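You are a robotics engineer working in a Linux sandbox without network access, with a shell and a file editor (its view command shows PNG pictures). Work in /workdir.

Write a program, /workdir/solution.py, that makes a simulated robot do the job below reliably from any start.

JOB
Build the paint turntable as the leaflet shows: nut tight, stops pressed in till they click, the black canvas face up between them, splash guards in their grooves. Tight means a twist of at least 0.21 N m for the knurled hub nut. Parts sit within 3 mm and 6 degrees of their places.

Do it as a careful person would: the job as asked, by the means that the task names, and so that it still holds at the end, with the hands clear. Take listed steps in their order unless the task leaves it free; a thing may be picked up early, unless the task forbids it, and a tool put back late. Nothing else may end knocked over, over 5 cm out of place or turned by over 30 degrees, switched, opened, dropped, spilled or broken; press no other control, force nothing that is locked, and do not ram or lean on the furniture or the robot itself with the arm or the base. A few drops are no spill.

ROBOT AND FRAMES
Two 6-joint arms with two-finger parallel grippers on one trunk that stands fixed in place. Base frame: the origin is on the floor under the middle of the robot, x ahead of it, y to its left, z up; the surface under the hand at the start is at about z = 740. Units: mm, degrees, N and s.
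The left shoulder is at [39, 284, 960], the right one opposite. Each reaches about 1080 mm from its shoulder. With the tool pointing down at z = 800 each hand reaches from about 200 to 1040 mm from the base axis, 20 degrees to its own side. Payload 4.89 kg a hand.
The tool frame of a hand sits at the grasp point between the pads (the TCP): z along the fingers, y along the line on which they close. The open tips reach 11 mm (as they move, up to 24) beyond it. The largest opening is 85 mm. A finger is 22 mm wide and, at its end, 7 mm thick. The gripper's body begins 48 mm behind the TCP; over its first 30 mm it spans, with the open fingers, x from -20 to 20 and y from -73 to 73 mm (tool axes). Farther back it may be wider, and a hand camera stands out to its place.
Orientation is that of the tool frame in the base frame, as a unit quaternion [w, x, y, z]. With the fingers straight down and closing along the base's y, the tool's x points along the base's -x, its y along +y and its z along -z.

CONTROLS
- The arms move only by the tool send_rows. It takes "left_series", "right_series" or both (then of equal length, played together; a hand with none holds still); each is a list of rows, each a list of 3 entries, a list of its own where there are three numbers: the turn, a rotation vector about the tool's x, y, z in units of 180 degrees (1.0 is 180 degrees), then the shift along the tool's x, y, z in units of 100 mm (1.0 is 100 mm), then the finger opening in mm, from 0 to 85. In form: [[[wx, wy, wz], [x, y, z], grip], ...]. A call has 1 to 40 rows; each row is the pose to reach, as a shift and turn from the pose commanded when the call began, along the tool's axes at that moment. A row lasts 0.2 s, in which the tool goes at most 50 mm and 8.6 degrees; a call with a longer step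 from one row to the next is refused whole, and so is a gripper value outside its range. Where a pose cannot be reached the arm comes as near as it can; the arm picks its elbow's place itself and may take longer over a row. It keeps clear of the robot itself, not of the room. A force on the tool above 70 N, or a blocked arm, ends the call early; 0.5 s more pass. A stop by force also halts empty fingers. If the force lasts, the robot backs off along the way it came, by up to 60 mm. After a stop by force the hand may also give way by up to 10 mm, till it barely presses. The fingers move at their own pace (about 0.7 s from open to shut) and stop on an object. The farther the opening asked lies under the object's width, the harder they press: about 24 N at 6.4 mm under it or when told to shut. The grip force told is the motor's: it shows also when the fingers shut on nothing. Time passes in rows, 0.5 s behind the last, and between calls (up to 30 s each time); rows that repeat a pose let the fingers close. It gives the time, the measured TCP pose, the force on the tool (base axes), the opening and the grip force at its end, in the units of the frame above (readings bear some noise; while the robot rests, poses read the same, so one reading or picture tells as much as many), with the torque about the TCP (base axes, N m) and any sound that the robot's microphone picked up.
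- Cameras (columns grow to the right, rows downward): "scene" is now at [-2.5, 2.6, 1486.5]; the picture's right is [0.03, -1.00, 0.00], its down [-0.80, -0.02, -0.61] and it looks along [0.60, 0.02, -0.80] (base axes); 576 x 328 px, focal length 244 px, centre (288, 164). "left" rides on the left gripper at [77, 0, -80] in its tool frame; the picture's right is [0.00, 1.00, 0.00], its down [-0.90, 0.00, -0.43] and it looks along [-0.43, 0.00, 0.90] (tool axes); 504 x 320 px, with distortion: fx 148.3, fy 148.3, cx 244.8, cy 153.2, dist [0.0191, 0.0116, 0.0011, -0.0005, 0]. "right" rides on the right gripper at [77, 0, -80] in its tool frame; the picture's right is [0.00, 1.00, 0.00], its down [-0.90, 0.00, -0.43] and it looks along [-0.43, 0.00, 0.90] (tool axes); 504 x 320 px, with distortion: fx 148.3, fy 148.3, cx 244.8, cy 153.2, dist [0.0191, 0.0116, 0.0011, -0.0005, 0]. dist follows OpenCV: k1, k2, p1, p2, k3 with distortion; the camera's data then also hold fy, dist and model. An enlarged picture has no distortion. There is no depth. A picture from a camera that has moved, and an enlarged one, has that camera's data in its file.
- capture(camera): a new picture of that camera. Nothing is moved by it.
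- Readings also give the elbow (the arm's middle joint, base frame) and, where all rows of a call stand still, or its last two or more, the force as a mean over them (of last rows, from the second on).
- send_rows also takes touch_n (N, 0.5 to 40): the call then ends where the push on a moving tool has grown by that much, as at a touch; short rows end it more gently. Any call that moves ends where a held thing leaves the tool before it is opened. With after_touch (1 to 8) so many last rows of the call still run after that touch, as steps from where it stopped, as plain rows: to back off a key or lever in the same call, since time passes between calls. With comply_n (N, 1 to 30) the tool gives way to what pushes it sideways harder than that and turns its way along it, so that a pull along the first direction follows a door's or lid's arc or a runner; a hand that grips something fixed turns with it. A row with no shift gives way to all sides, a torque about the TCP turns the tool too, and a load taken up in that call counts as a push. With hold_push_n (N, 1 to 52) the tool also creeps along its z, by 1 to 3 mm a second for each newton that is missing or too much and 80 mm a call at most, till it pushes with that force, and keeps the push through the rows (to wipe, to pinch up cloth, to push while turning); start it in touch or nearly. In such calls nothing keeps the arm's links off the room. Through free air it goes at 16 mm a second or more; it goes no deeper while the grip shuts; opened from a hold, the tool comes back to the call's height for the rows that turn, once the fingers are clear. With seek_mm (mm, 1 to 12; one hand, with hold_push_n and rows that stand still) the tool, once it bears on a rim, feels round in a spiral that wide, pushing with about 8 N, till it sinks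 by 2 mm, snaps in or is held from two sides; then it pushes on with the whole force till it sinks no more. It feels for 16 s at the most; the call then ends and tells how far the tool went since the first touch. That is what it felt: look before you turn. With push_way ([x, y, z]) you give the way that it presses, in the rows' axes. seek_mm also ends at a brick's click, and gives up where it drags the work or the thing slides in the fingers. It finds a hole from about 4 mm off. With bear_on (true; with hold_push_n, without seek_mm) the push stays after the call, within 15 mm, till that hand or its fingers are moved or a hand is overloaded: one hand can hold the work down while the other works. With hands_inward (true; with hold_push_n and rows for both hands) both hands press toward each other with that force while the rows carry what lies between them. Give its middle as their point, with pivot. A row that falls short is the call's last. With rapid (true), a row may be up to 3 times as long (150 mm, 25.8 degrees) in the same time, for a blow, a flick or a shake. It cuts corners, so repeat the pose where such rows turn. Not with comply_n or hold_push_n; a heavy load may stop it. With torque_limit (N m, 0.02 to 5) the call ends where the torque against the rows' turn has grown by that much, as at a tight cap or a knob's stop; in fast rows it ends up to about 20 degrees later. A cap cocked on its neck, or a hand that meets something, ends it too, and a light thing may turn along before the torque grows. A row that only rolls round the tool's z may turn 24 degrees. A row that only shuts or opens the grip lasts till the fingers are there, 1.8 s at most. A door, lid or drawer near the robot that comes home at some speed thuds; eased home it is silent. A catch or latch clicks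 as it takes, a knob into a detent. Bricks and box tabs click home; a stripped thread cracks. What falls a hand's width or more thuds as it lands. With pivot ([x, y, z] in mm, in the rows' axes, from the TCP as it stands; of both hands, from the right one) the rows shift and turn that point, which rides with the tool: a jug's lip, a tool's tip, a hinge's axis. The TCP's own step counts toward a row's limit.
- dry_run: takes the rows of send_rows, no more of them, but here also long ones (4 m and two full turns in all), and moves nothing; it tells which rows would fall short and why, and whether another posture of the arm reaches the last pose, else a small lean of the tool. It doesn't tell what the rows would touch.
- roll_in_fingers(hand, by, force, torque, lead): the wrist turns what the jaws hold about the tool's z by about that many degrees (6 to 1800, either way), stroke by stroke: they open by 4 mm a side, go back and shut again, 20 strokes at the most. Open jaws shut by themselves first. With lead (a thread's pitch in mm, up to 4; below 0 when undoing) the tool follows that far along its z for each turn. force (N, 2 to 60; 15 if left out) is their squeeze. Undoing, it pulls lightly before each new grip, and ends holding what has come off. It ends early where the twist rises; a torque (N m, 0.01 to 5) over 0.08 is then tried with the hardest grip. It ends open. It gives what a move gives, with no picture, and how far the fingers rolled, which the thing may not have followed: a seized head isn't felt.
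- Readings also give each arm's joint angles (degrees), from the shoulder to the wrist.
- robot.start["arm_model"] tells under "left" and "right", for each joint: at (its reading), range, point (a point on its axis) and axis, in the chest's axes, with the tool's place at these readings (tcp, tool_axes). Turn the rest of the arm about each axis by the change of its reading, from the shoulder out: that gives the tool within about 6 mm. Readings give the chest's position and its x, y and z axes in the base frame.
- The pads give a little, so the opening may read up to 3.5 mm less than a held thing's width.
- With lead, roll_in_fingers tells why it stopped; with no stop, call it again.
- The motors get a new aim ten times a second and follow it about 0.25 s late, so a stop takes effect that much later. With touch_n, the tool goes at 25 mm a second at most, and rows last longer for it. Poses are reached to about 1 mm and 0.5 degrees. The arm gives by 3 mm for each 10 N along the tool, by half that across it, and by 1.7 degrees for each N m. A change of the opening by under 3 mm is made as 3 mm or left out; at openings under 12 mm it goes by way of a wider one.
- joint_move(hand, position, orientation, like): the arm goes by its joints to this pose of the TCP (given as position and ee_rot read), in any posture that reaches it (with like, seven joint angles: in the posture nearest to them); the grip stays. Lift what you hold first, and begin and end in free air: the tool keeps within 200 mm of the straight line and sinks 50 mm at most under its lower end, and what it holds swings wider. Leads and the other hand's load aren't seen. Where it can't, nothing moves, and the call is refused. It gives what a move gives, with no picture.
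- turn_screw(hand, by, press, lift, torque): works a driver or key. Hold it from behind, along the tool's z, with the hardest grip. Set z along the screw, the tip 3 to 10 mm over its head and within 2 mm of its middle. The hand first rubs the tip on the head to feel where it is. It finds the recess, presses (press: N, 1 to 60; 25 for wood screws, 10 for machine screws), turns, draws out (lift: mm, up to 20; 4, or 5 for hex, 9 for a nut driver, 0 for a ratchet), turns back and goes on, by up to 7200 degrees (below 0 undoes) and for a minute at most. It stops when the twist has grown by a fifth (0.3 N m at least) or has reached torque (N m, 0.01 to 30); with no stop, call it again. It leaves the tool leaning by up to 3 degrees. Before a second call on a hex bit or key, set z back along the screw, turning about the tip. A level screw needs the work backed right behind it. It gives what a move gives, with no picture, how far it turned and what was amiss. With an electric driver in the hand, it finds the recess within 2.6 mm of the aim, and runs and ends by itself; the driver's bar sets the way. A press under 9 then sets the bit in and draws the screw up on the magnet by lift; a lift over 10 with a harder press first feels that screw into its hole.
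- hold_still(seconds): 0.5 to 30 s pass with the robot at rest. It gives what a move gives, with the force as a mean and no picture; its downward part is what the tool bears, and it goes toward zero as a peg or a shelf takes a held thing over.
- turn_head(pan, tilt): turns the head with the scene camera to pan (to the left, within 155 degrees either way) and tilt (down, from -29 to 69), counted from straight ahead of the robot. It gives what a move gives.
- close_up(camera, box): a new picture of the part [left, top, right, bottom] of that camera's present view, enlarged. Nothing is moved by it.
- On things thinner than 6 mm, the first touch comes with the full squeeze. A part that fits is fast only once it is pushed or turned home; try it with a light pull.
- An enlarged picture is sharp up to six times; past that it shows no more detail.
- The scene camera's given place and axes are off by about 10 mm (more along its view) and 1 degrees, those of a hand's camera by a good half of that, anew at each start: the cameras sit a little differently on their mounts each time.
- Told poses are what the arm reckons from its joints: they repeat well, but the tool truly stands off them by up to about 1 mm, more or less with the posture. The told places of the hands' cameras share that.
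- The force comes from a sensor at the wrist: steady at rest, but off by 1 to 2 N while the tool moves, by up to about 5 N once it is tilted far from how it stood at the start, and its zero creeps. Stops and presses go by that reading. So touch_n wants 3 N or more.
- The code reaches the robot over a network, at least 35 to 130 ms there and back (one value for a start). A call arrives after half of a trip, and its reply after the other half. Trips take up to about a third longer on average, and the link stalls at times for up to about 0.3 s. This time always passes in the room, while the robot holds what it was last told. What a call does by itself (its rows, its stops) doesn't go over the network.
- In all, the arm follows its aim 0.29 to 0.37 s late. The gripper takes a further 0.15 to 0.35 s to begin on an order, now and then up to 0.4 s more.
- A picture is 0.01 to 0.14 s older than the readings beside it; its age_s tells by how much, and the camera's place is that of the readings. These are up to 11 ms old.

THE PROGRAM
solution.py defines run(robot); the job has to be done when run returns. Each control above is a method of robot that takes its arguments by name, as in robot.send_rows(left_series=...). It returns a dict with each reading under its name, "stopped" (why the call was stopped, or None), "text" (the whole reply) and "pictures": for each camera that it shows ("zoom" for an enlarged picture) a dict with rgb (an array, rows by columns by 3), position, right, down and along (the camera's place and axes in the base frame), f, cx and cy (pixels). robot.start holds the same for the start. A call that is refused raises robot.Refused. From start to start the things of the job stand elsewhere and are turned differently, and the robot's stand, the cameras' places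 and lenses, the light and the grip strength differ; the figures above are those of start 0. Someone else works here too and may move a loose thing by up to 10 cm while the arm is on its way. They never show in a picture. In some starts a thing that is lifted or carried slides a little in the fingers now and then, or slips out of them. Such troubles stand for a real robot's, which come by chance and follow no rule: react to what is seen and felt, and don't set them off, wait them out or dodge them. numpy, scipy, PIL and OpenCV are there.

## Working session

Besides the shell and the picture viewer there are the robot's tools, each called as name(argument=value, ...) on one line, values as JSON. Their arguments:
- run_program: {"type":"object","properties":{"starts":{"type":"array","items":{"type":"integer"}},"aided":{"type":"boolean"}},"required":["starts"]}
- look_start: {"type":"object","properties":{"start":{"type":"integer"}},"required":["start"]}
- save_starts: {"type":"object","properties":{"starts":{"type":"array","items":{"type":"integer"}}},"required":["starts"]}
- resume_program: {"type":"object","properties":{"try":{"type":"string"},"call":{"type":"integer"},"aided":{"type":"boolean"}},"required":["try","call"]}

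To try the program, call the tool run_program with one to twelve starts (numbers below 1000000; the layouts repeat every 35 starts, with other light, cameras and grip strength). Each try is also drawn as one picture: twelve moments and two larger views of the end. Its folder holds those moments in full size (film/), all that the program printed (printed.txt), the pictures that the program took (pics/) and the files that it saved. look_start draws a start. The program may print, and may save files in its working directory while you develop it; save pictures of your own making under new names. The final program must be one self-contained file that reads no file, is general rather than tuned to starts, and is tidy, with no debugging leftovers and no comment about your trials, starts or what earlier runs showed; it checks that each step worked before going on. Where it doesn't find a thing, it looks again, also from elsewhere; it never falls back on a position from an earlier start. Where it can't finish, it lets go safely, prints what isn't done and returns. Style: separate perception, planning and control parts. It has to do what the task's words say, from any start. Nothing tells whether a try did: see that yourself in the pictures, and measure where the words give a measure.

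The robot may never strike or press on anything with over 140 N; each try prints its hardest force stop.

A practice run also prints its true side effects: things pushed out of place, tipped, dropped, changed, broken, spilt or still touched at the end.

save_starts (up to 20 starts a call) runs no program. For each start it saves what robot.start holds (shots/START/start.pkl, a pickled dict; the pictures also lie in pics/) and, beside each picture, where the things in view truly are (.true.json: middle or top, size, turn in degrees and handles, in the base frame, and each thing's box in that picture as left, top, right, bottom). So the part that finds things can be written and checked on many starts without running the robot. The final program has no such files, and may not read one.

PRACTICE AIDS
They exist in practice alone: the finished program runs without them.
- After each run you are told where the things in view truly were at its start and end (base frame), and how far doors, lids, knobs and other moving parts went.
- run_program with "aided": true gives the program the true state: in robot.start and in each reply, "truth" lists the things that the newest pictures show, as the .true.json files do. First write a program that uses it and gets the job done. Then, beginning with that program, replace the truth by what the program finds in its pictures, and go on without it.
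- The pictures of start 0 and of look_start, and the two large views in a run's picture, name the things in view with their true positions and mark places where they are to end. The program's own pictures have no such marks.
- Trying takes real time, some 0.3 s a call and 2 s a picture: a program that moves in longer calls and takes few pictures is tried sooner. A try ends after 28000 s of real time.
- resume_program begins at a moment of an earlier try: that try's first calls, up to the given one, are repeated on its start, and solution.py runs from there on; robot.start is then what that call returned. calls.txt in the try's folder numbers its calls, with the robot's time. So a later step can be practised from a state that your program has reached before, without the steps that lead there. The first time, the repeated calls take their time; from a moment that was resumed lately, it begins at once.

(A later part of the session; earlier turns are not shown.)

```bash
cd /workdir; cat src/f_plan.py
```

```text
# ======================================================================================
# Planning: the bench as it is known, free paths, grasps and viewpoints
# ======================================================================================

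PARKED = {"left": tool_down((340, 580, 1100)), "right": tool_down((340, -510, 1150))}
OTHER = {"left": "right", "right": "left"}
HAND_CAMERA = Pose((77, 0, -80), rot(-25.35 * EY) @ rot(90 * EZ))
SIDE_COST = {"left": 0.0, "right": 0.5}
LINK_MARGIN, ARM_MARGIN, TRAVEL_MARGIN = 12.0, 10.0, 14.0
ON_SIDE = 60.0  # a thing tilted more than this has to be tipped up before it can be mounted


class Setback(Exception):
    """A step went wrong in a way that is worth another try."""


class NoWay(Setback):
    """An arm cannot get to a pose."""


class Bench:
    """The things found so far, the holders they came in, and the spots of the bare table where some of them lay."""

    def __init__(self):
        self.things, self.holders, self.spots = [], [], []
        self.base = self.leaflet = None

    def all(self, shape):
        return [t for t in self.things if t.shape is shape]

    def solids(self, without=()):
        things = [t for t in (self.base, self.leaflet, *self.things) if t and t not in without]
        return [s for t in things for s in t.solids()] + self.holders

    def obstacles(self, without=()):
        """The solids, the table, and the ground behind the leaflet, which no camera surveys."""
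        behind = [slab(216, 156, -150, 6).placed(LEAFLET.solids[0].pose), block((-215, -600, 0), (215, -150, 275)),
                  block((-320, -600, 0), (320, -230, 275))]
        table = block((150, -1500, TABLE_Z - 100), (2000, 1500, TABLE_Z))
        return [table, *(s.placed(self.leaflet.pose) for s in behind), *self.solids(without)]

    def move(self, thing, pose):
        """Puts a thing at a pose, with all that is mounted on it."""
        change = pose @ thing.pose.inv()
        for rider in (t for t in self.things if t.rides_on(thing)):
            rider.pose = (change @ rider.pose).levelled()
        thing.pose = pose

    def gap_under(self, thing, pose):
        """How far a thing at this pose would be from the nearest thing that could bear it."""
        return Solids(self.obstacles([thing])).distances(pose(thing.shape.edges[:, :3])).min()

    def settled(self, thing, pose):
        """A measured pose laid flat on the top that it nearly lies on, or else just kept out of the table."""
        solids = self.obstacles([thing])
        tops = [s.pose.p[2] + s.half[2] for s, gap in zip(solids, Solids(solids).distances(pose.p[None])) if gap < 3]
        floor = min(tops, key=lambda top: abs(top - pose.p[2]), default=math.inf)
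        if abs(floor - pose.p[2]) < 3 and pose.tilt < max(ASKEW, 90 / thing.shape.radius):
            return pose.levelled().at_height(floor)
        return pose.raised(max(0.0, TABLE_Z - pose(thing.shape.edges[:, :3])[:, 2].min()))

    def add_holders(self):
        """Adds what the parts stand in or on, and the corner past the leaflet where the paint is kept."""
        for shape, beyond, half_width, top in ((WASHER, 22, 17, 6), (STOP, 30, 17, 14), (GUARD, 20, 68, 28)):
            places = np.array([t.pose.p for t in self.all(shape)])
            first, last = max(itertools.product(places, places), key=lambda pair: np.linalg.norm(pair[0] - pair[1]))
            row = upright(*(first + last)[:2] / 2, TABLE_Z, bearing_of(last - first))
            self.holders.append(slab(np.linalg.norm(last - first) / 2 + beyond, half_width, 0, top).placed(row))
        self.spots = [t.pose.p for t in self.things if t.pose.p[2] < TABLE_Z + 1]
        self.holders += [drum(7, -18, 0).placed(t.pose) for t in self.all(WASHER)]
        canvas = self.all(CANVAS)[0].pose
        self.holders += [slab(x, y, -40, 0).placed(canvas) for x, y in ((72, 33), (33, 72))]
        corner = upright(canvas.p[0], self.leaflet.pose.p[1], TABLE_Z)
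        self.holders += [block((x, -500, 0), (500, y, 195)).placed(corner) for x, y in ((10, -95), (80, -55))]


def arm_balls(side, q, opening):
    return np.vstack([link_balls(side, q), placed_balls(gripper_balls(opening), tool_pose(side, q))])


def load_balls(shape, pose_in_tool):
    points = np.vstack([thinned(shape.edges, 90)[:, :3], shape.edges[shape.edges[:, 2].argmin(), :3]])
    points = np.vstack([points, *(s.pose(-s.half[2] * EZ) for s in shape.solids)])
    return np.c_[pose_in_tool(points), np.zeros(len(points))]


def hand_balls(opening, shape=None, pose_in_tool=None):
    """Balls in the tool frame that cover the gripper and what it holds."""
    return np.vstack([gripper_balls(opening), *([load_balls(shape, pose_in_tool)] if shape else [])])


class Space:
    """The room that one arm has between solids and the balls of the other arm."""

    def __init__(self, side, solids, other_arm):
        self.side, self.solid_list, self.solids, self.other_arm = side, solids, Solids(solids), other_arm

    def gaps(self, q, body):
        """How far the arm with this hand keeps from each solid, and from the other arm."""
        links = link_balls(self.side, q) + vec(0, 0, 0, LINK_MARGIN)
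        balls = np.vstack([links, placed_balls(body, tool_pose(self.side, q))])
        apart = cdist(balls[:, :3], self.other_arm[:, :3]) - balls[:, 3:] - self.other_arm[:, 3]
        return np.r_[(self.solids.distances(balls[:, :3]) - balls[:, 3]).min(axis=1), apart.min() - ARM_MARGIN]

    def joints(self, tool):
        q = solve_joints(self.side, tool)
        return q if joints_allowed(q) else None

    def cost(self, tool, body, least_gap=-0.4):
        """How cramped a tool pose is; infinite if it is out of reach or touches something."""
        q = self.joints(tool)
        if q is None:
            return math.inf
        gaps = self.gaps(q, body)
        if gaps.min() < least_gap:
            return math.inf
        room = np.r_[q - JOINT_LOW, JOINT_HIGH - q]
        return np.exp(-gaps / 7).sum() + 0.7 * np.exp(-room / 9).sum() + 0.1 * (q[5] / 90) ** 2

    def line_cost(self, tools, body, least_gap=-0.4):
        """The mean cost along straight moves through some tool poses."""
        costs = [self.cost(tools[0], body, least_gap)]
        for a, b in zip(tools, tools[1:]):
            count = max(1, math.ceil(a.gap(b)[0] / 22))
            for k in range(count):
                if costs[-1] < math.inf:
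                    costs.append(self.cost(a.toward(b, (k + 1) / count), body, least_gap))
            if costs[-1] == math.inf or np.abs(self.joints(a) - self.joints(b)).max() > 60:
                return math.inf
        return np.mean(costs)

    def lets_pass(self, shape, poses):
        """Tells whether a thing gets through some poses without closing in on a solid."""
        steps = [a.toward(b, t) for a, b in zip(poses, poses[1:]) for t in np.linspace(0, 1, 2 + int(a.gap(b)[0] / 8))]
        gaps = (self.solids.distances(pose(shape.edges[::2, :3])).min(axis=1) for pose in steps)
        least = np.minimum(next(gaps) - 0.3, 4.0)
        return all(np.all(gap >= least) for gap in gaps)

    def raised(self, tool, z):
        """Joint angles with the tool as it is turned but at a height, drawn toward the shoulder as reach requires."""
        inward = unit(flat(SHOULDER * MIRROR[self.side] - tool.p))
        options = (self.joints(tool.at_height(max(z, tool.p[2])).shifted(10 * k * inward)) for k in range(25))
        return next((q for q in options if q is not None), None)

    def route(self, start, goal, body, upside=None):
        """Joint angles to pass on the way to a tool pose; upside is the tool's direction that has to stay up."""
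        end, here = self.joints(goal), tool_pose(self.side, start)
        if end is None:
            raise NoWay(f"the {self.side} arm does not reach {goal.p.round()}")
        ends = np.minimum(self.gaps(start, body), self.gaps(end, body))
        least_up = None if upside is None else min(here.R[2] @ upside, goal.R[2] @ upside) - 0.15

        def free(a, b, margin):
            count = 2 + int(np.abs((b - a) * vec(1, 1, 0.7, 0.4, 0.4, 0.2)).sum() / 1.2)
            for t in sorted(np.linspace(0, 1, count), key=lambda t: (t * 7.3) % 1):
                q = a + t * (b - a)
                if np.any(self.gaps(q, body) < np.minimum(margin, ends - 1.0)):
                    return False
                if upside is not None and tool_pose(self.side, q).R[2] @ upside < least_up:
                    return False
            return True

        heights = [z for z in range(int(min(here.p[2], goal.p[2])) + 30, 1300, 35)]
        lifts = [[self.raised(here, z), self.raised(goal, z)] for z in heights]
        detours = [[a, self.joints(here.toward(goal, 0.5).shifted(vec(dx, dy, 0)).at_height(z)), b]
                   for (a, b), z in zip(lifts[2::2], heights[2::2]) for dx in (0, -150) for dy in (150, -150, 0)]
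        for margin in (TRAVEL_MARGIN, TRAVEL_MARGIN / 3):
            for vias in ([], *lifts, *detours):
                stations = [start, *vias, end]
                if all(q is not None for q in vias) and all(free(a, b, margin) for a, b in zip(stations, stations[1:])):
                    return stations[1:]
        raise NoWay(f"no free path for the {self.side} arm to {goal.p.round()}")

    def seen_share(self, tool, points, opening, carried=()):
        """The share of the points that the hand's camera would see from a tool pose."""
        camera = tool @ HAND_CAMERA
        q = camera.inv()(points)
        inside = (np.abs(q[:, 0]) < 1.4 * q[:, 2]) & (np.abs(q[:, 1]) < 0.9 * q[:, 2])
        own = [s.placed(tool) for s in (*gripper_blockers(opening), *carried)]
        return (inside & unhidden(camera.p, points, [*own, *self.solid_list])).mean()

    def viewpoint(self, tools, points, body, opening, carried=()):
        """Of some tool poses, the earlier ones preferred, a free one that shows the points well."""
        best, best_score = None, -math.inf
        for rank, tool in enumerate(tools):
            score = self.seen_share(tool, points, opening, carried) - 0.3 * rank / len(tools)
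            if score > best_score:
                score -= 0.05 * self.cost(tool, body, 8.0)
                if score > best_score:
                    best, best_score = tool, score
        if best is None:
            raise NoWay(f"no free viewpoint for the {self.side} hand")
        return best


def poses_around(tool):
    """Poses near a tool pose and turned like it, the nearest first."""
    shifts = [vec(x, y, z) for x in range(-30, 151, 30) for y in (0, 40, -40, 75, -75) for z in (0, 35, 70)]
    ahead = upright(0, 0, 0, bearing_of(-tool.R[:, 0])).R
    return [tool.shifted(ahead @ s) for s in sorted(shifts, key=np.linalg.norm)]


def poses_facing(point, distance, yaw=0.0, lean=0.0):
    """Tool poses whose camera looks at a point from about this distance, turn and lean, the closest to these first."""
    options = itertools.product(range(-180, 180, 30), (0, 12, 24, 36), (0, 40, 90))
    poses = []
    for turn, more_lean, farther in sorted(options, key=lambda o: abs(o[0]) / 60 + o[1] / 12 + o[2] / 50):
        tool = tool_down((0, 0, 0), yaw + turn, lean + more_lean)
        camera = point - (distance + farther) * (tool.R @ unit(vec(-0.14, 0, 1)))
        poses.append(tool.shifted(camera - tool(HAND_CAMERA.p)))
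    return poses


def poses_before_face(middle, normal, present):
    """Tool poses whose camera looks down on an upright face from either side, those by the present one first."""
    pairs = zip(*(poses_facing(middle, 270, bearing_of(way), 36) for way in (normal, -normal)))
    tools = [tool for pair in pairs for tool in pair
             if 0.45 < abs(unit(middle - tool(HAND_CAMERA.p)) @ normal) < 0.88]
    return sorted(tools, key=lambda tool: tool.gap(present)[0] > 25)


class Grasp:
    """A way to hold a thing: the tool's pose in the thing's frame as it closes and once it has lifted.

    The hand comes from back, opened to wide. A pinch is taken with the fingertips on the floor.
    """

    def __init__(self, tool, width, wide, back, cost=0.0, lifted=None, is_pinch=False):
        self.tool, self.width, self.wide, self.back, self.cost = tool, width, wide, back, cost
        self.lifted, self.is_pinch = lifted or tool, is_pinch
        self.shut, self.release = width - 8.0 if width > 20 else 0.0, min(wide, width + 11)


def drop_height(shape, place, tool, width):
    """How far over its place a thing is let go, so that the fingertips of this tool pose keep off what bears it."""
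    tips = tool([(*c, tip_reach(width)) for c in rectangle(11, width / 2 + 7)])
    foot = place.p[2] if place.tilt < ASKEW else place(shape.edges[:, :3])[:, 2].min()
    return 0.0 if shape is CANVAS else max(0.0, foot + 1 - tips[:, 2].min())


def tips_at(point, tool, width):
    """The tool so shifted that its fingertips, shut on this width, end at a point."""
    return Pose(point - tool.R[:, 2] * tip_reach(width), tool.R)


def touching(point, tool):
    """The tool so shifted that the lowest part of its shut fingertips lies at a point."""
    corners = np.array([(*c, tip_reach(0)) for c in rectangle(10.5, 6.5)]) @ tool.R.T
    return Pose(point - np.average(corners, axis=0, weights=np.exp(corners[:, 2].min() - corners[:, 2])), tool.R)


def round_grasps(width, tips, leans, rise):
    """Across a round thing, the fingertips this high over its foot."""
    grasps = []
    for yaw, lean, gap in itertools.product(range(0, 360, 15), leans, (13, 7)):
        corner = 11 * abs(math.sin(math.radians(lean)))
        height = tips + corner if tips > 0 else tips
        grasps.append(Grasp(tips_at(height * EZ, tool_down(EZ, yaw, lean), width), width, width + gap, rise * EZ,
                            abs(lean) / 25 + (13 - gap) / 10))
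    return grasps


def slanting_grasps(shape, width, reaches):
    """Across a round thing from any direction; reaches are where the fingertips end, aside of its middle and past it."""
    grasps = []
    for yaw, lean in itertools.product(range(0, 360, 15), range(-135, 136, 15)):
        tool = tool_down(EZ, yaw, lean)
        grasps += [Grasp(tips_at(shape.middle + tool.R @ vec(aside, 0, past), tool, width), width, width + gap,
                         -45 * tool.R[:, 2], 0.3 + abs(lean) / 40 + (13 - gap) / 10 + abs(aside) / 30 + (4 - past) / 4)
                   for aside, past in reaches for gap in (13, 7)]
    return grasps


def pinches(width):
    return [Grasp(tips_at(0.2 * EZ + aside * heading(yaw), tool_down(EZ, yaw), width), width, width + 8, 35 * EZ,
                  1.0 + abs(aside) / 30, is_pinch=True) for yaw in range(0, 360, 15) for aside in (0, 6, -6)]


def bar_grasps():
    grasps = []
    for yaw, offset, lean, roll in itertools.product((0, 180), (50, 65, 80, -50), (0, 10, 20, 30, 40), (0, 12, -12)):
        tool = tool_down(EZ, yaw, lean).turned(roll * EX)
        tips = (2 + 11 * math.sin(math.radians(lean)) + abs(roll) / 3) * EZ - offset * heading(yaw)
        cost = lean / 50 + abs(roll) / 8 + abs(offset - 50) / 200
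        grasps += [Grasp(tips_at(tips, tool, 24), 24, wide, -45 * tool.R[:, 2], cost + (38 - wide) / 10)
                   for wide in (38, 32)]
    return grasps


def guard_grasps():
    return [Grasp(tips_at(71 * EZ - 17 * heading(yaw), tool_down(EZ, yaw, lean), 5), 5, 22, 50 * EZ, abs(lean) / 15)
            for yaw in (0, 180) for lean in (0, 12, -12)]


def canvas_grasps():
    """From the side near a corner, where the canvas overhangs its block.

    The lower pad meets its rim first and scoops it up, so that it swings level with the pads as it lifts.
    """
    def on_lower_pad(rim, tool, opening):
        return tool.shifted(rim - tool((0, -np.sign(tool.R[2, 1]) * opening / 2, tip_reach(opening) - 26)))

    grasps = []
    for edge, corner, skew, pitch, side in itertools.product(QUARTERS, (50, -50), range(-40, 41, 10),
                                                             (4, 8, 12, 16, 20), (1, -1)):
        rim, yaw = upright(0, 0, 0, edge)((-75, corner - skew / 3, 0)), edge + skew
        grasps.append(Grasp(on_lower_pad(rim, tool_level(EZ, yaw, pitch, side), 40), 18, 52, -52 * heading(yaw),
                            abs(skew) / 80 + pitch / 30, on_lower_pad(rim, tool_level(EZ, yaw, 0, side), 18)))
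    return grasps


GRASPS = {WASHER: round_grasps(34, -5, (0, 8, 16), 45), BEARING: round_grasps(40, 2, (0, 15, -15), 45),
          HUB: round_grasps(56, 6, (0, 15, -15, 30), 68), NUT: round_grasps(32, 2, (0, 15, -15), 45),
          STOP: round_grasps(26, 1.5, (0,), 45), ORANGE_BAR: bar_grasps(), GREEN_BAR: bar_grasps(),
          GUARD: guard_grasps(), CANVAS: canvas_grasps()}
AWKWARD_GRASPS = {WASHER: slanting_grasps(WASHER, 34, [(x, z) for x in (0, 6, -6) for z in (4, 2.5)]) + pinches(34),
                  BEARING: slanting_grasps(BEARING, 40, [(0, 4), (6, 3), (-6, 3)]),
                  HUB: slanting_grasps(HUB, 56, [(0, 7)]), NUT: slanting_grasps(NUT, 32, [(0, 4), (6, 3), (-6, 3)]),
                  STOP: slanting_grasps(STOP, 26, [(0, 4)])}
LIFT_FREE = {GUARD: 22.0, STOP: 11.0, WASHER: 4.0}


class Seat:
    """Where a thing belongs on its parent.

    The poses are equally good and in the parent's frame; entry is how far above them the thing comes free;
    marks are points of the parent that the carrying hand's camera has to see to tell where the seat is,
    and turn is by how much that view may correct the parent's turn. A thing that stops less than slack short is in.
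    A snug seat has no lead-in, so the way into it is found by feel, and the thing may rub in it.
    """

    def __init__(self, parent, poses, entry, marks=None, turn=0.0, slack=3.0, is_snug=False):
        self.parent, self.poses, self.entry = parent, poses, entry
        self.marks, self.turn, self.slack, self.is_snug = marks, turn, slack, is_snug

    def places(self):
        return [self.parent.pose @ p for p in self.poses]

    def nearest(self, pose):
        return min(self.places(), key=lambda p: sum(p.gap(pose)))


def turns_at(x, z, yaws=range(0, 360, 15)):
    return [upright(x, 0, z, yaw) for yaw in yaws]


def table_seat(bench, thing, tilts):
    """Free places on the table for a thing that lies askew, tipped up to some tilts."""
    shape, pose, solids = thing.shape, thing.pose, Solids(bench.solids([thing]))
    spots = [spot for spot in bench.spots if np.linalg.norm(flat(spot - pose.p)) > 30 or pose.tilt not in tilts]
    spots = [spot for spot in spots if solids.distances(spot[None] + 5 * EZ).min() > shape.radius + 12]
    hinge = unit(np.cross(EZ, pose.R[:, 2]))
    poses = [shape.laid(rot(yaw * EZ) @ rot((tilt - pose.tilt) * hinge) @ pose.R, spot)
             for spot in spots for tilt in tilts for yaw in range(0, 360, 30)]
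    return Seat(Thing(shape, Pose()), poses, 6.0, slack=6.0)


def next_seats(bench, thing, seat):
    """Where to take a thing next, the best first: to its seat, to where it is tipped up, or only to more room."""
    tilt = thing.pose.tilt
    if tilt < ON_SIDE:
        yield seat
    if tilt > (ON_SIDE if thing.shape is STOP else ASKEW):
        yield table_seat(bench, thing, [46] if thing.shape is STOP else [t for t in (0, 22, 44) if t < tilt - 2])
    if tilt > ASKEW:
        yield table_seat(bench, thing, [tilt])


def way_out(space, thing, grasp):
    """Tool poses that lift a grasped thing free: straight up, or else sideways first. None if there are none."""
    tool, hold = thing.pose @ grasp.tool, grasp.tool.inv()
    rise = {GUARD: 112.0, HUB: 35.0}.get(thing.shape, 45.0)
    first = tool.raised(LIFT_FREE.get(thing.shape, 4.0) + 3)
    slides = [d * heading(yaw) for d in (15, 40, 70, 110) for yaw in range(0, 360, 30)]
    for slide in (0 * EX, *slides):
        path = [first, first.shifted(slide), tool.shifted(slide).raised(rise)]
        if (space.lets_pass(thing.shape, [pose @ hold for pose in path])
                and space.line_cost(path, gripper_balls(grasp.width), 0.9) < math.inf):
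            return path
    return None


def best_place(space, shape, grasp, places, entry):
    """The cost of the least cramped of some places for a thing in this grasp, and that place."""
    shut, options = gripper_balls(grasp.width), [(math.inf, 0)]
    tools = [place @ grasp.lifted for place in places]
    drops = [drop_height(shape, place, tool, grasp.width) for place, tool in zip(places, tools)]
    rough = [space.cost(tool.raised(drop), shut) if drop < entry + 3 else math.inf for tool, drop in zip(tools, drops)]
    for k in (k for k in np.argsort(rough)[:3] if rough[k] < math.inf):
        tool = tools[k].raised(drops[k])
        options.append((space.line_cost([tool, tools[k].raised(entry + 12)], shut)
                        + 0.5 * space.line_cost([tool, tool.shifted(places[k].R @ grasp.back)],
                                                gripper_balls(grasp.release)), k))
    cost, k = min(options)
    return cost, places[k]


Plan = collections.namedtuple("Plan", "cost side grasp place")


def grasp_plans(spaces, thing, seat, grasps):
    """Ways to move a thing to its seat with one of the grasps, the best first."""
    options, plans = [], []
    grasps = [g for g in grasps if seat.poses and (thing.pose.R[2] @ g.tool.R[:, 2] < -0.6 or thing.shape is CANVAS)]
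    for space, grasp in itertools.product(spaces, grasps):
        cost = space.cost(thing.pose @ grasp.tool, gripper_balls(grasp.wide))
        if cost < math.inf:
            options.append((cost + SIDE_COST[space.side] + grasp.cost, space, grasp))
    for cost, space, grasp in sorted(options, key=lambda option: option[0]):
        if sum(plan.side == space.side for plan in plans) >= 8:
            continue
        tool = thing.pose @ grasp.tool
        hover = tool.shifted(thing.pose.R @ grasp.back)
        cost += 0.5 * space.line_cost([tool, hover], gripper_balls(grasp.wide))
        if cost < math.inf:
            place_cost, place = best_place(space, thing.shape, grasp, seat.places(), seat.entry)
            if place_cost < math.inf and way_out(space, thing, grasp):
                cost += 1.5 * (1 - space.seen_share(hover, thing.pose(thing.shape.core), grasp.wide))
                plans.append(Plan(cost + place_cost, space.side, grasp, place))
    return sorted(plans, key=lambda plan: plan.cost)


def drag_plans(spaces, bar):
    """Ways (side, tool, way) to draw a bar by a fingertip on its end to where it is easily grasped, the best first."""
    def hardship(pose):
        return min(space.cost(pose @ g.tool, gripper_balls(g.wide)) + g.cost for space in spaces
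                   for g in GRASPS[bar.shape][::2] if g.cost < 1)

    shut, plans = gripper_balls(0), []
    for space, spot in itertools.product(spaces, bar.pose([(x, 0, BAR_HEIGHT) for x in (92, -92)])):
        tools = [touching(spot, tool_down(EZ, yaw).turned(lean * heading(axis)))
                 for yaw in range(-120, 121, 60) for axis in range(0, 360, 10) for lean in (10, 20, 30, 38, 45)]
        tools = cheapest(tools, lambda tool: space.cost(tool, shut) + 1 + tool.R[2, 2])[:6]
        for way in (d * heading(yaw) for d in (70, 110, 150) for yaw in range(0, 360, 30)) if tools else ():
            if space.lets_pass(bar.shape, [bar.pose, bar.pose.shifted(way)]):
                ease = 2 * min(hardship(bar.pose.shifted(way)), 9) + np.linalg.norm(way) / 150
                plans += [(ease + space.line_cost([tool, tool.shifted(way), tool.shifted(way).raised(35)], shut)
                           + space.cost(tool, shut), space.side, tool, way) for tool in tools]
    return [plan[1:] for plan in cheapest(plans, lambda plan: plan[0])]


def cheapest(options, cost):
    """The options that are possible at all, the cheapest first."""
    costs = [cost(option) for option in options]
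    return [options[k] for k in np.argsort(costs) if costs[k] < math.inf]


def bar_ends(bars):
    """Frames at the middle of the cross whose x runs out along each half of each bar."""
    return [bar.pose @ upright(0, 0, 0, yaw) for bar in bars for yaw in (0, 180)]


def straddle(end, radius, lean, opening):
    """The tool with a finger on either side of a bar's end, its camera outward."""
    return end @ tips_at(vec(radius, 0, 4 + lean / 30), tool_down(EZ, 180, lean), opening)


def pressing_poses(spaces, knobs):
    """The cost and, for each side, the tool pose that lays shut fingertips on one of two knobs."""
    best_cost, best_tools, shut = math.inf, None, gripper_balls(0)
    for order in (knobs, knobs[::-1]):
        options = []
        for space, knob, other in zip(spaces, order, order[::-1]):
            tools = [(tips_at(knob, tool_down(EZ, yaw).turned(lean * np.cross(EZ, unit(knob - other))), 0), lean)
                     for yaw in range(-180, 180, 20) for lean in (0, 8, 16)]
            costs = [(space.line_cost([tool.raised(6), tool.raised(40)], shut) + lean / 10, tool) for tool, lean in tools]
            options.append([(cost, tool, arm_balls(space.side, space.joints(tool), 0)) for cost, tool in costs
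                            if cost < math.inf and space.joints(tool) is not None])
        for a, b in itertools.product(*options):
            if a[0] + b[0] < best_cost:
                apart = (cdist(a[2][:, :3], b[2][:, :3]) - a[2][:, 3:] - b[2][:, 3]).min()
                cost = a[0] + b[0] + 8 * math.exp(-(apart - 35) / 12)
                if apart > 35 and cost < best_cost:
                    best_cost, best_tools = cost, {spaces[0].side: a[1], spaces[1].side: b[1]}
    return best_cost, best_tools
```

```bash
cd /workdir; cat src/g_control.py
```

```text
# ======================================================================================
# Control: the hands
# ======================================================================================

GIVE = 0.3  # how far an arm yields along its tool for each newton
LEVER, LIGHT_TOUCH = 110.0, 1.0


class Slipped(Setback):
    """The held thing has left the fingers."""


class Link:
    """The robot's calls and its latest readings."""

    def __init__(self, robot):
        self.robot, self.readings = robot, dict(robot.start)

    def call(self, name, **arguments):
        try:
            reply = getattr(self.robot, name)(**arguments)
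        except self.robot.Refused as refusal:
            raise Setback(f"{name} was refused: {refusal}") from refusal
        self.readings.update(reply)
        return reply

    def enlarge(self, camera, lens, place, points, margin):
        """A picture from a camera at a place, enlarged to show some points with a margin in mm round them."""
        q = place.inv()(points)
        depth, size = np.maximum(q[:, 2:], 30), vec(*lens["rgb"].shape[1::-1])
        pixels = vec(lens["cx"], lens["cy"]) + lens["f"] * q[:, :2] / depth
        pad = 1.25 * margin * lens["f"] / depth
        low, high = np.clip((pixels - pad).min(axis=0), 0, size), np.clip((pixels + pad).max(axis=0), 0, size)
        half = size / 2 * np.clip(((high - low) / size).max(), 1 / 6, 0.9)
        middle = np.clip((low + high) / 2, half + 0.01, size - half - 0.01)
        return self.call("close_up", camera=camera, box=[*map(float, middle - half), *map(float, middle + half)])[
            "pictures"]["zoom"]


def paced(path, step, turn):
    """Poses along path(t) for t up to 1, eased in and out, at most step and turn apart."""
    fine = np.linspace(0, 1, 25)
    poses = [path(t) for t in fine]
    length = np.cumsum([0, *(1e-6 + (a.gap(b) / vec(step, turn)).max() for a, b in zip(poses, poses[1:]))])
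    u = np.linspace(0, 1, 1 + math.ceil(1.5 * length[-1]))[1:]
    return [path(t) for t in np.interp((3 - 2 * u) * u * u * length[-1], length, fine)]


class Hand:
    """One arm with its gripper and camera. load is the thing it holds, hold that thing's pose in the tool frame."""

    def __init__(self, link, side):
        self.link, self.side, self.lens = link, side, link.readings["pictures"][side]
        self.grip, self.mount, self.brightness = 85.0, Pose(), None
        self.load = self.hold = self.empty_below = None

    def reading(self, name):
        return self.link.readings[f"{self.side}_{name}"]

    @property
    def pose(self):
        w, x, y, z = self.reading("ee_rot")
        return Pose(self.reading("position"), Rotation.from_quat([x, y, z, w]).as_matrix())

    @property
    def joints(self):
        read = np.delete(self.reading("joint angles"), 2)
        solved = solve_joints(self.side, self.pose, near_roll=read[5])
        return solved if solved is not None and np.abs(solved - read).max() < 8 else read

    @property
    def width(self):
        return float(np.clip(self.reading("gripper_width"), 0, 85))

    def balls(self):
        """Balls in the tool frame that cover the gripper, as it is and as it is told to be, and its load."""
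        if self.load:
            return hand_balls(round(self.width), self.load.shape, self.hold)
        return np.vstack([gripper_balls(opening) for opening in {round(self.width), round(self.grip)}])

    def rows(self, poses):
        here = self.pose.inv()
        return [[(rotvec_of(d.R) / 180).tolist(), (d.p / 100).tolist(), float(self.grip)]
                for d in (here @ pose for pose in poses)]

    def play(self, poses, **options):
        """Moves through the poses, a row each. Tells whether a touch that was asked for ended the move."""
        while poses:
            here = self.pose
            count = next((k for k, pose in enumerate(poses[:40]) if here.gap(pose)[1] > 165), 40)
            if np.any(here.gap(poses[0]) > vec(49, 8.4)):
                poses, count = paced(lambda t: here.toward(poses[0], t), 20, 4) + poses[1:], 1
            stopped = self.link.call("send_rows", **{f"{self.side}_series": self.rows(poses[:count])}, **options)["stopped"]
            poses = poses[count:]
            if self.load:
                self.load.pose = self.pose @ self.hold
            if self.load and ("left the tool" in (stopped or "") or self.width < self.empty_below):
                self.load = None
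                raise Slipped(f"what the {self.side} hand held slipped out")
            if stopped and "as much as was asked" in stopped:
                return True
            if stopped:
                raise Setback(stopped)
        return False

    def legs(self, poses, step, turn):
        ends = [self.pose, *poses]
        return [p for a, b in zip(ends, poses) for p in paced(functools.partial(a.toward, b), step, turn)]

    def go(self, *poses, step=30.0, turn=6.0):
        """Moves in straight lines."""
        self.play(self.legs(poses, step, turn))

    def sweep(self, stations, step, turn):
        """Moves by way of some joint angles."""
        poses = []
        for a, b in zip([self.joints, *stations], stations):
            poses += paced(lambda t: tool_pose(self.side, a + t * (b - a)), step, turn)
        self.play(poses)

    def settle(self, pose, within_mm=0.55, within_degrees=0.35):
        """Moves to a pose nearby and corrects what the arm fell short of it."""
        for _ in range(3):
            if np.all(self.pose.gap(pose) < vec(within_mm, within_degrees)):
                return
            self.go(pose)
        if np.any(self.pose.gap(pose) > vec(3, 2)):
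            raise Setback(f"the {self.side} hand does not get to {pose.p.round()}")

    def feel(self, pose, force, step=4.0):
        """Moves toward a pose till something pushes back; gives the way that was left, 0 without a touch."""
        here = self.pose
        count = 1 + int(max(here.gap(pose) / vec(step, 4.0)))
        touched = self.play([here.toward(pose, (k + 1) / count) for k in range(count)], touch_n=force)
        return max(0.0, (pose.p - self.pose.p) @ unit(pose.p - here.p)) if touched else 0.0

    def thread_down(self, tool, heights, enough, force):
        """Sinks through some heights over a tool pose, going on from wherever a lead-in pushes the hand.

        Tells whether it got down to the height that is enough.
        """
        floor, height = tool.p[2], math.inf
        for _ in range(10):
            touched = self.play([tool.at_height(floor + h) for h in heights if h < height - 0.5], touch_n=force)
            tool, last, height = self.pose, height, self.pose.p[2] - floor
            if not touched or height < enough or height > last - 0.6:
                break
        return height < enough

    def load_at(self, *poses):
        """Moves through some poses and rests; gives the upward force and the tipping torques, in N at a lever."""
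        self.play([*poses, poses[-1], poses[-1], poses[-1]])
        return np.r_[self.reading("force")[2], np.array(self.reading("torque")[:2]) * 1000 / LEVER]

    def find_entry(self, tools):
        """Dips a little past each tool pose in turn; gives the first at which the held thing bears on no rim."""
        free, depths = self.load_at(tools[0].raised(3)), np.arange(-1.0, 5.1)
        for tool in tools:
            way = [self.pose.at_height(tool.p[2] + 3.5), tool.raised(3.5), tool.raised(3)] if tool is not tools[0] else []
            for k, depth in enumerate(depths):
                if np.linalg.norm(self.load_at(*way, tool.raised(-depth)) - free) > LIGHT_TOUCH:
                    depths = depths[k:] if tool is tools[0] else depths
                    break
                way = []
            else:
                return tool
        return None

    def jaws(self, opening):
        self.grip = opening
        self.play([self.pose])

    def seize(self, thing, grasp):
        """Shuts the fingers on a thing; tells whether they hold it."""
        self.jaws(grasp.shut)
        short = (thing.pose @ grasp.tool).inv()(self.pose.p) * vec(1, 0, 1)
        if abs(self.width - grasp.width) < (grasp.width - grasp.shut) / 2 and self.reading("grasp_force") > 5:
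            self.load, self.hold = thing, grasp.lifted.inv().shifted(-short)
            self.empty_below, thing.parent = (grasp.width + grasp.shut) / 2, None
        return bool(self.load)

    def let_go(self, opening):
        self.load = None
        self.jaws(opening)

    def screw(self, travel, pitch, twist):
        """Turns what lies between the fingers down its thread; tells whether the twist was reached near its end."""
        turned, expected = 0.0, 360 * travel / pitch
        for _ in range(12):
            reply = self.link.call("roll_in_fingers", hand=self.side, by=float(np.clip(expected + 240 - turned, 360, 1800)),
                                   force=15, torque=twist, lead=pitch)
            self.grip, turned = self.width, turned + reply["fingers rolled"]
            if "torque asked" in (reply["stopped"] or "") and turned > expected - 480:
                return True
            if turned > expected + 1080:
                break
        return False

    def blockers(self):
        return [s.placed(self.pose) for s in gripper_blockers(self.width)]

    def look(self, points, margin):
        picture = self.link.enlarge(self.side, self.lens, self.pose @ HAND_CAMERA @ self.mount, points, margin)
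        return View(picture, self.mount, self.blockers(), self.brightness)


class Rig:
    """Both hands, moving among the things on the bench."""

    def __init__(self, robot):
        self.link, self.bench = Link(robot), Bench()
        self.hands = {side: Hand(self.link, side) for side in OTHER}

    def other(self, hand):
        return self.hands[OTHER[hand.side]]

    def space(self, hand, without=(), other_at=None):
        """The room of a hand, with the other one where it is or, if given, at another pose."""
        other = self.other(hand)
        q = other.joints if other_at is None else solve_joints(other.side, other_at)
        return Space(hand.side, self.bench.obstacles([hand.load, *without]), arm_balls(other.side, q, round(other.width)))

    def space_alone(self, hand, without=()):
        return self.space(hand, without, PARKED[OTHER[hand.side]])

    def travel(self, hand, goal):
        if np.all(hand.pose.gap(goal) < vec(2, 1)):
            return
        upside = hand.hold.R[:, 2] if hand.load else None
        stations = self.space(hand).route(hand.joints, goal, hand.balls(), upside)
        hand.sweep(stations, *((28, 4) if hand.load and hand.load.shape is CANVAS else (44, 7.8)))
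        hand.settle(goal, 2.5, 1.2)

    def park(self, hand):
        self.travel(hand, PARKED[hand.side])

    def give_room(self, hand):
        """Parks the other hand."""
        self.park(self.other(hand))

    def move_to_see(self, hand, tools, points, without=()):
        """Moves to the best of some tool poses for a view of the points, of those to which there is a free path."""
        carried = [s.placed(hand.hold) for s in hand.load.shape.solids] if hand.load else []
        space = self.space(hand)
        space.solid_list = self.bench.solids([hand.load, *without]) + self.other(hand).blockers()
        for _ in range(6):
            tool = space.viewpoint(tools, points, hand.balls(), hand.width if hand.load else hand.grip, carried)
            try:
                return self.travel(hand, tool)
            except NoWay:
                tools = [other for other in tools if np.any(other.gap(tool) > vec(60, 35))]
        raise NoWay(f"no free path to a viewpoint for the {hand.side} hand")

    def play_both(self, poses):
        """Moves both hands together through their poses."""
        reply = self.link.call("send_rows", **{f"{side}_series": self.hands[side].rows(poses[side]) for side in poses})
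        if reply["stopped"]:
            raise Setback(reply["stopped"])
        return reply

    def press_both(self, tools, push):
        """From above, lowers both hands past their tool poses till each pushes so hard; counts the clicks heard."""
        def move(depths):
            return self.play_both({side: [tool.raised(-d) for d in depths] for side, tool in tools.items()})

        move([-15, -8, -4, -4, -4])
        zero = {side: hand.reading("force")[2] for side, hand in self.hands.items()}
        clicks = move([*np.arange(-3, 6.1, 1.0), 6, 6])["text"].count("snap")
        for _ in range(3):
            lacking = {side: push - hand.reading("force")[2] + zero[side] for side, hand in self.hands.items()}
            if max(lacking.values()) < 3:
                break
            deeper = {side: [hand.pose.raised(-GIVE * lacking[side] * t) for t in (0.3, 0.6, 1, 1, 1)]
                      for side, hand in self.hands.items()}
            clicks += self.play_both(deeper)["text"].count("snap")
        move([-4, -10, -20, -35, -35])
        return clicks
```

```bash
cd /workdir; cat src/h_look.py
```

```text
# ======================================================================================
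# Perception with the moving cameras
# ======================================================================================

# how many there are of each part, and how high over the table each stands in its holder
STOCK = {GUARD: (4, 6), CANVAS: (1, 40), ORANGE_BAR: (1, 0), GREEN_BAR: (1, 0), HUB: (1, 0), STOP: (4, 14),
         WASHER: (2, 18), BEARING: (1, 0), NUT: (1, 0)}
FOUND, CONFIRMED = 0.6, 0.48
SPINDLE_TIP, STUD_TIP = ring(5, SPINDLE_TOP)[::4, :3], ring(5, STUD_TOP)[::4, :3]
LUG_MARKS = np.vstack([STUD_TIP, ring(24, 30.5)[::7, :3]])
NOTCH_MARKS = outline(rectangle(22, 12), BAR_HEIGHT, 11.0)[:, :3]


class Missing(Exception):
    """Something that the job needs cannot be found or done."""


def best(fits):
    return max(fits, key=lambda fit: fit.merit, default=None)


class Lookout:
    """Finds the things, and keeps what the bench knows of them true."""

    def __init__(self, rig):
        self.rig, self.bench, self.link = rig, rig.bench, rig.link

    def look(self, hand, points, margin):
        view = hand.look(points, margin)
        view.blockers += self.rig.other(hand).blockers()
        return view

    def overview(self):
        """Finds the base, and the leaflet that faces it, roughly with the head's camera."""
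        rough = vec(FREE, FREE, 15, 1.5, 1.5, FREE)
        for pan, tilt in ((-8, 48), (-28, 48), (12, 48), (-8, 36), (-8, 60)):
            self.link.call("turn_head", pan=pan, tilt=tilt)
            lens = self.link.call("capture", camera="scene")["pictures"]["scene"]
            camera = View(lens).camera
            middle = camera.p + camera.R[:, 2] * (TABLE_Z - camera.p[2]) / camera.R[2, 2]
            view = View(self.link.enlarge("scene", lens, camera, middle[None] + 60 * EZ, 270))
            base = best(search(view, BASE, upright(*middle), 420, 45, 3, rough))
            if base and base.merit > FOUND and base.shown > 0.7:
                self.bench.base = Thing(BASE, base.pose.levelled().at_height(TABLE_Z))
                leaflet = best(search(view, LEAFLET, upright(*base.pose.p).shifted(-260 * EY), 200, 15, 4, rough,
                                      self.bench.solids()))
                if leaflet and leaflet.merit > 0.8 and leaflet.shown > 0.7:
                    self.bench.leaflet = Thing(LEAFLET, leaflet.pose.levelled().at_height(TABLE_Z))
                    return
        raise Missing("the base or the leaflet is not to be seen")

    def calibrate(self, hand):
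        """Learns how the hand's camera sits on its mount, from views of the bare base from afar and from near."""
        base = self.bench.base
        self.rig.give_room(hand)
        hand.grip = 85.0
        for _ in range(4):
            try:
                far = [self.view_base(hand, yaw, aside) for yaw, aside in ((0, 95), (-90, -95))]
                hand.mount, pose, agreement = mount_error(far, base.pose)
                base.pose = pose.levelled().at_height(TABLE_Z)
                near = [self.view_spindle(hand, yaw) for yaw in (-110, -20, 70)]
                mount, pose, agreement = mount_error(far + near, base.pose)
                if agreement > 0.7:
                    hand.mount, base.pose = mount, pose.levelled().at_height(TABLE_Z)
                    return
            except Setback as setback:
                print(f"calibrating again: {setback}")
            hand.mount = Pose()
        raise Missing(f"the {hand.side} camera's views of the base do not agree")

    def view_base(self, hand, yaw, aside):
        base = self.bench.base
        for margin, reach in ((15, 45), (110, 140), (15, 45), (110, 140), (15, 45)):
            corners = base.pose(np.array([(*c, POST_TOP + 1) for c in rectangle(125, 125)]))
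            if margin < 50:
                self.rig.move_to_see(hand, poses_facing(base.pose.p + aside * heading(yaw + 90), 350, yaw)[:12], corners)
            view = self.look(hand, corners, margin)
            fit = best(f for dz in range(-28, 29, 8) for f in search(view, BASE, base.pose.raised(dz), reach,
                                                                     reach / 5, 1, UNSURE))
            if fit and fit.merit > FOUND:
                base.pose = fit.pose.levelled().at_height(TABLE_Z)
                if margin < 50:
                    hand.brightness = view.brightness
                    return fit.match
        raise Setback("the base is not where it was seen")

    def view_spindle(self, hand, yaw):
        base = self.bench.base
        self.rig.travel(hand, tool_down(base.pose.p + 10 * heading(yaw) + 125 * EZ, yaw))
        view = self.look(hand, base.pose(SPINDLE_TIP), 12)
        fit = refine(view, BASE, base.pose, vec(5, 5, 0.5, 0.01, 0.01, 0.01))
        if fit.support < 0.7:
            raise Setback("the spindle is not where it was seen")
        return fit.match

    def measure_leaflet(self, hand):
        leaflet = self.bench.leaflet
        board = leaflet.pose(LEAFLET.edges[::6, :3])
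        for distance, turn in ((470, 0), (520, 20), (520, -20)):
            tools = poses_facing(board.mean(axis=0), distance, leaflet.pose.yaw - 90 + turn, 48)
            self.rig.move_to_see(hand, tools[:12], board + 5 * leaflet.pose.R[:, 1])
            fit = best(search(self.look(hand, board, 35), LEAFLET, leaflet.pose, 60, 6, 3, vec(FREE, FREE, 2, 0.7, 0.7, FREE),
                              self.bench.base.solids()))
            if fit and fit.merit > FOUND:
                leaflet.pose = fit.pose.levelled().at_height(TABLE_Z)
                return
        raise Missing("the leaflet is not where the head's camera saw it")

    def view_table(self, hand, point, yaw, half_size=(150, 200), without=()):
        """A view of the table round a point, if the hand can get to one."""
        try:
            self.rig.move_to_see(hand, poses_facing(point, 350, yaw), point[None] + 130 * EZ, without)
        except NoWay:
            return
        yield self.look(hand, point + np.array([(*c, 40) for c in rectangle(*half_size)]), 0), point

    def bench_views(self, hand):
        """Views of the table, one after the other: before and behind the base first, then all round it."""
        spots = [(-295, -100), (300, -40), (-160, 80), (-295, -250), (0, 150), (300, 130), (300, -200), (0, -100)]
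        for yaw, (x, y) in itertools.product((0, -60), spots):
            yield from self.view_table(hand, self.bench.base.pose.p + vec(x, y, 0), yaw)

    def sightings(self, view, shape, near, floor, reach, but=None):
        """Fits that could be a thing of this shape which is not yet known, or is the one thing left out."""
        others = self.bench.solids([but])
        fits = search(view, shape, upright(*near[:2], floor), reach, count=3 + STOCK[shape][0], others=others)
        return [fit for fit in fits if fit.merit > FOUND and self.in_sight(fit, shape, but) > 0.55]

    def in_sight(self, fit, shape, but=None):
        return fit.match.view.shows(fit.pose(shape.spots), self.bench.solids([but])).mean()

    def is_vacant(self, shape, pose, but=None):
        known = [s for t in (self.bench.base, self.bench.leaflet, *self.bench.things) if t is not but for s in t.solids()]
        inner = np.vstack([shape.spots, shape.core]) - 0.8 * EZ
        return Solids(known).distances(pose(inner)).min() > -0.5

    def take_stock(self, hand):
        """Finds all parts of the kit, looking from more and more places till none is missing."""
        def missing():
            return [shape for shape, (count, _) in STOCK.items() if len(self.bench.all(shape)) < count]

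        def views():
            for number, view in enumerate(self.bench_views(hand)):
                yield view
                for shape in missing() if number % 4 == 2 else ():
                    for fellow in self.bench.all(shape)[:1]:
                        yield from self.view_table(hand, fellow.pose.at_height(TABLE_Z).p, -8 * number)

        seen = []
        for number, (view, point) in enumerate(views()):
            seen += [(fit, shape) for shape in missing()
                     for fit in self.sightings(view, shape, point, TABLE_Z + STOCK[shape][1], 340)]
            if number >= 2:
                for fit, shape in sorted(seen, key=lambda s: -s[0].merit * self.in_sight(*s)):
                    pose = fit.pose.levelled().at_height(TABLE_Z + STOCK[shape][1])
                    if shape in missing() and self.is_vacant(shape, pose) and self.in_sight(fit, shape) > 0.4:
                        self.bench.things.append(Thing(shape, pose))
                if not missing():
                    self.bench.add_holders()
                    return
        raise Missing("not found: " + ", ".join(shape.name for shape in missing()))

    def look_at(self, hand, points, margin):
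        """A view of those of the points that the hand itself does not hide."""
        plain = unhidden((hand.pose @ HAND_CAMERA).p, points, hand.blockers())
        return self.look(hand, points[plain] if plain.sum() > 3 else points, margin)

    def sight(self, hand, thing, marks=None, reach=10.0, turn=8.0):
        """The pose of a thing near where it is believed to be, from where the hand is; None if it is not there."""
        shape, others = thing.shape, self.bench.solids([thing])
        view = self.look_at(hand, thing.pose(shape.outline if marks is None else marks), reach)
        spread = np.r_[RESTING[:5], turn]
        fit = refine(view, shape, thing.pose, spread, others)
        if fit.merit < 0.7:
            fit = best([fit, *search(view, shape, thing.pose, reach, turn, 2, spread, others)])
        if fit.merit > CONFIRMED or (marks is not None and fit.support > 0.62):
            return (fit.pose if thing.pose.tilt > ASKEW else fit.pose.levelled()).at_height(thing.pose.p[2])
        return None

    def update(self, hand, thing, marks=None, reach=10.0, turn=8.0):
        """Corrects the place of a thing and of what it bears; tells whether it was seen."""
        pose = self.sight(hand, thing, marks, reach, turn)
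        if pose:
            self.bench.move(thing, pose)
        return bool(pose)

    def sights_from_above(self, hand, thing, distance, reach=10.0, turn=8.0):
        """The poses in which a thing is seen from one side after the other."""
        points = thing.pose(thing.shape.outline)
        for yaw in (0, -70, 70):
            tools = poses_facing(points.mean(axis=0), distance, yaw * MIRROR[hand.side][1])
            try:
                self.rig.move_to_see(hand, tools, thing.pose(thing.shape.spots) + EZ, [thing])
            except NoWay:
                continue
            yield from filter(None, [self.sight(hand, thing, None, reach, turn)])

    def update_cross(self, hand):
        """Finds how the cross stands, which turns freely on the spindle."""
        (hub,), (orange,), (green,), (canvas,) = map(self.bench.all, (HUB, ORANGE_BAR, GREEN_BAR, CANVAS))
        guide = canvas if canvas.parent else green
        for _ in range(2):
            for pose in self.sights_from_above(hand, guide, 235, 10, 30):
                self.bench.move(hub, pose @ guide.pose.inv() @ hub.pose)
                if guide is green and self.update(hand, orange):
                    self.bench.move(green, pose)
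                return
            self.find_base(hand)
        raise Missing("the cross is not to be seen")

    def confirm(self, hand, thing):
        """Tells whether a thing is seen to lie where it was set down, and notes how."""
        looks = itertools.chain([self.sight(hand, thing)], self.sights_from_above(hand, thing, 150 + thing.shape.radius))
        for pose in filter(None, looks):
            if np.all(pose.gap(thing.pose) < vec(3.0, 6.0)):
                self.bench.move(thing, pose)
                return True
        return False

    def find_base(self, hand):
        """Looks for the base from above, after it was not where it had been."""
        base = self.bench.base
        for yaw in (0, -90, 60):
            corners = base.pose(np.array([(*c, POST_TOP + 1) for c in rectangle(125, 125)]))
            self.rig.move_to_see(hand, poses_facing(base.pose.p, 365, yaw), corners)
            others = self.bench.solids([base, *(t for t in self.bench.things if t.rides_on(base))])
            fit = best(search(self.look(hand, corners, 100), BASE, base.pose, 140, 45, 3, RESTING, others))
            if fit and fit.support > CONFIRMED:
                self.bench.move(base, fit.pose.levelled().at_height(TABLE_Z))
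                return
        raise Missing("the base is gone")

    def grounded(self, thing, fit):
        """The pose of a fit, moved along the line of sight onto the table or the plate if it nearly lies there."""
        pose, way = fit.pose, fit.pose(thing.shape.middle) - fit.match.view.camera.p
        rim = pose(thing.shape.edges[:, :3])
        on_plate = np.abs(self.bench.base.pose.inv()(rim)[:, :2]).max(axis=1) < 134
        gap = (rim[:, 2] - TABLE_Z - PLATE_TOP * on_plate).min()
        if pose.tilt < ASKEW:
            pose, gap = pose.levelled(), pose.p[2] - TABLE_Z - PLATE_TOP * on_plate.any()
        return pose.shifted(gap * way / max(-way[2], 80)) if abs(gap) < 4 + np.linalg.norm(way) / 50 else pose

    def resting_poses(self, view, thing, near, reach):
        """Where a view shows a part that was moved or fell, the likeliest first; lying flat is likelier than not."""
        def is_possible(pose):
            return (self.is_vacant(shape, pose, thing) and self.bench.gap_under(thing, pose) < 8
                    and pose(shape.edges[:, :3])[:, 2].min() > TABLE_Z - 3)

        shape, others = thing.shape, self.bench.solids([thing])
        found = [(fit.merit + 0.06, fit.pose.levelled().at_height(TABLE_Z + floor))
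                 for floor in {0, PLATE_TOP, STOCK[shape][1]}
                 for fit in self.sightings(view, shape, near, TABLE_Z + floor, reach, thing)]
        found = [(merit, pose) for merit, pose in found if is_possible(pose)]
        if shape not in (GUARD, CANVAS) and all(merit < 0.9 for merit, _ in found):
            found += [(fit.merit, self.grounded(thing, fit)) for floor in (0, PLATE_TOP, 60)
                      for fit in fallen_fits(view, shape, vec(*near[:2], TABLE_Z + floor), reach, others)
                      if fit.merit > FOUND and fit.shown > 0.4]
        return [pose for _, pose in sorted(found, key=lambda f: -f[0]) if is_possible(pose)]

    def near_views(self, hand, thing):
        """Views of a part from near, each from well aside of the one before, for as long as there are any."""
        middle, rim = thing.pose(thing.shape.middle), thing.pose(thing.shape.outline)
        tools = poses_facing(middle, 160 + thing.shape.radius, 0, 12)
        while True:
            try:
                self.rig.move_to_see(hand, tools, rim + EZ, [thing])
            except NoWay:
                return
            view = self.look_at(hand, rim, 20)
            yield view
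            tools = [t for t in tools if unit(middle - t(HAND_CAMERA.p)) @ unit(middle - view.camera.p) < 0.87]

    def examine(self, hand, thing):
        """Looks from two sides at where a part seems to lie; tells whether it does, and notes how."""
        shape, others = thing.shape, self.bench.solids([thing])
        views = list(itertools.islice(self.near_views(hand, thing), 2))
        poses = next(filter(None, (self.resting_poses(v, thing, thing.pose(shape.middle), 35) for v in views)), [])
        if len(views) == 2 and shape not in (GUARD, CANVAS):
            fit = best(refine(views[0], shape, pose, FALLEN, others, 5.0, pose.R, views[1]) for pose in poses[:8])
            if fit and fit.merit > CONFIRMED:
                poses = [self.bench.settled(thing, fit.pose)]
        if poses and self.is_vacant(shape, poses[0], thing):
            thing.pose = poses[0]
            return True
        return False

    def find_again(self, hand, thing):
        """Looks for a part round its last place, then all over the bench."""
        last = thing.pose.p.copy()
        thing.parent, hand.grip = None, 85.0

        def views():
            for yaw in (0, -90, 90):
                yield from self.view_table(hand, vec(*last[:2], TABLE_Z), yaw, (140, 150), [thing])
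            yield from self.bench_views(hand)

        for view, point in views():
            tried = []
            for pose in self.resting_poses(view, thing, point, 280):
                if len(tried) < 2 and all(pose.gap(other)[0] > 40 for other in tried):
                    thing.pose = pose
                    if self.examine(hand, thing):
                        return
                    tried.append(pose)
        raise Missing(f"the {thing.shape.name} is gone or lies so that it cannot be taken")

    def measure_load(self, hand):
        """Measures how the held thing sits in the fingers."""
        thing = hand.load
        pose = {CANVAS: self.held_canvas, GUARD: self.held_guard}.get(thing.shape, self.held_part)(hand)
        if not pose:
            raise Setback(f"the {thing.shape.name} does not sit in the fingers as it should")
        thing.pose, hand.hold = pose, hand.pose.inv() @ pose

    def held_part(self, hand):
        """One view tells a part's depth poorly, so that is taken from the grasp unless it is seen to have slid."""
        thing, tool = hand.load, hand.pose
        view = self.look_at(hand, thing.pose(thing.shape.outline), 8)
        spin = 3.0 if thing.shape is HUB else 0.5
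        firm, loose = vec(4, 2, 0.05, 0.2, 0.3 + thing.shape.radius / 60, spin), vec(4, 1, 3, 2, 5, spin)
        fit = refine(view, thing.shape, thing.pose, firm, (), 2.0, tool.R)
        freed = refine(view, thing.shape, fit.pose, loose, (), 2.5, tool.R)
        if fit.support < max(0.8, freed.support - 0.04) or fit.pose.gap(thing.pose)[0] > 2.0:
            slid = slid_fit(view, thing, tool, loose, (0, 6, -6, 14, -14), 2.5)
            fit = slid if slid.support > fit.support + 0.04 else fit
        return fit.pose if fit.support > CONFIRMED else None

    def held_canvas(self, hand):
        """The camera of the hand that holds the canvas sees it edge on, so the other one looks from above."""
        return next(self.sights_from_above(self.rig.other(hand), hand.load, 235, 25, 30), None)

    def held_guard(self, hand):
        """The other hand's camera sees the guard's face, and how that stands to the posts in the same picture."""
        guard, base, watcher = hand.load, self.bench.base, self.rig.other(hand)
        rim, in_plane = guard.pose(GUARD.edges[::5, :3]), vec(8, 0.05, 8, 0.05, 10, 0.05)
        self.rig.move_to_see(watcher, poses_before_face(rim.mean(axis=0), guard.pose.R[:, 1], watcher.pose), rim, [guard])
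        view, others = self.look(watcher, rim, 32), self.bench.solids([guard])
        self.rig.park(watcher)
        posts = refine(view, BASE, base.pose, vec(2, 2, 2, 0.2, 0.2, 0.2), self.bench.solids([base]))
        if posts.support > CONFIRMED:
            view.camera = base.pose @ posts.pose.inv() @ view.camera
        fit = refine(view, GUARD, guard.pose, in_plane, others, 4.0, hand.pose.R)
        if fit.support < 0.75:
            fit = best([fit, slid_fit(view, guard, hand.pose, in_plane, range(-16, 17, 4), 5.0, others)])
        return fit.pose if fit.support > CONFIRMED else None
```

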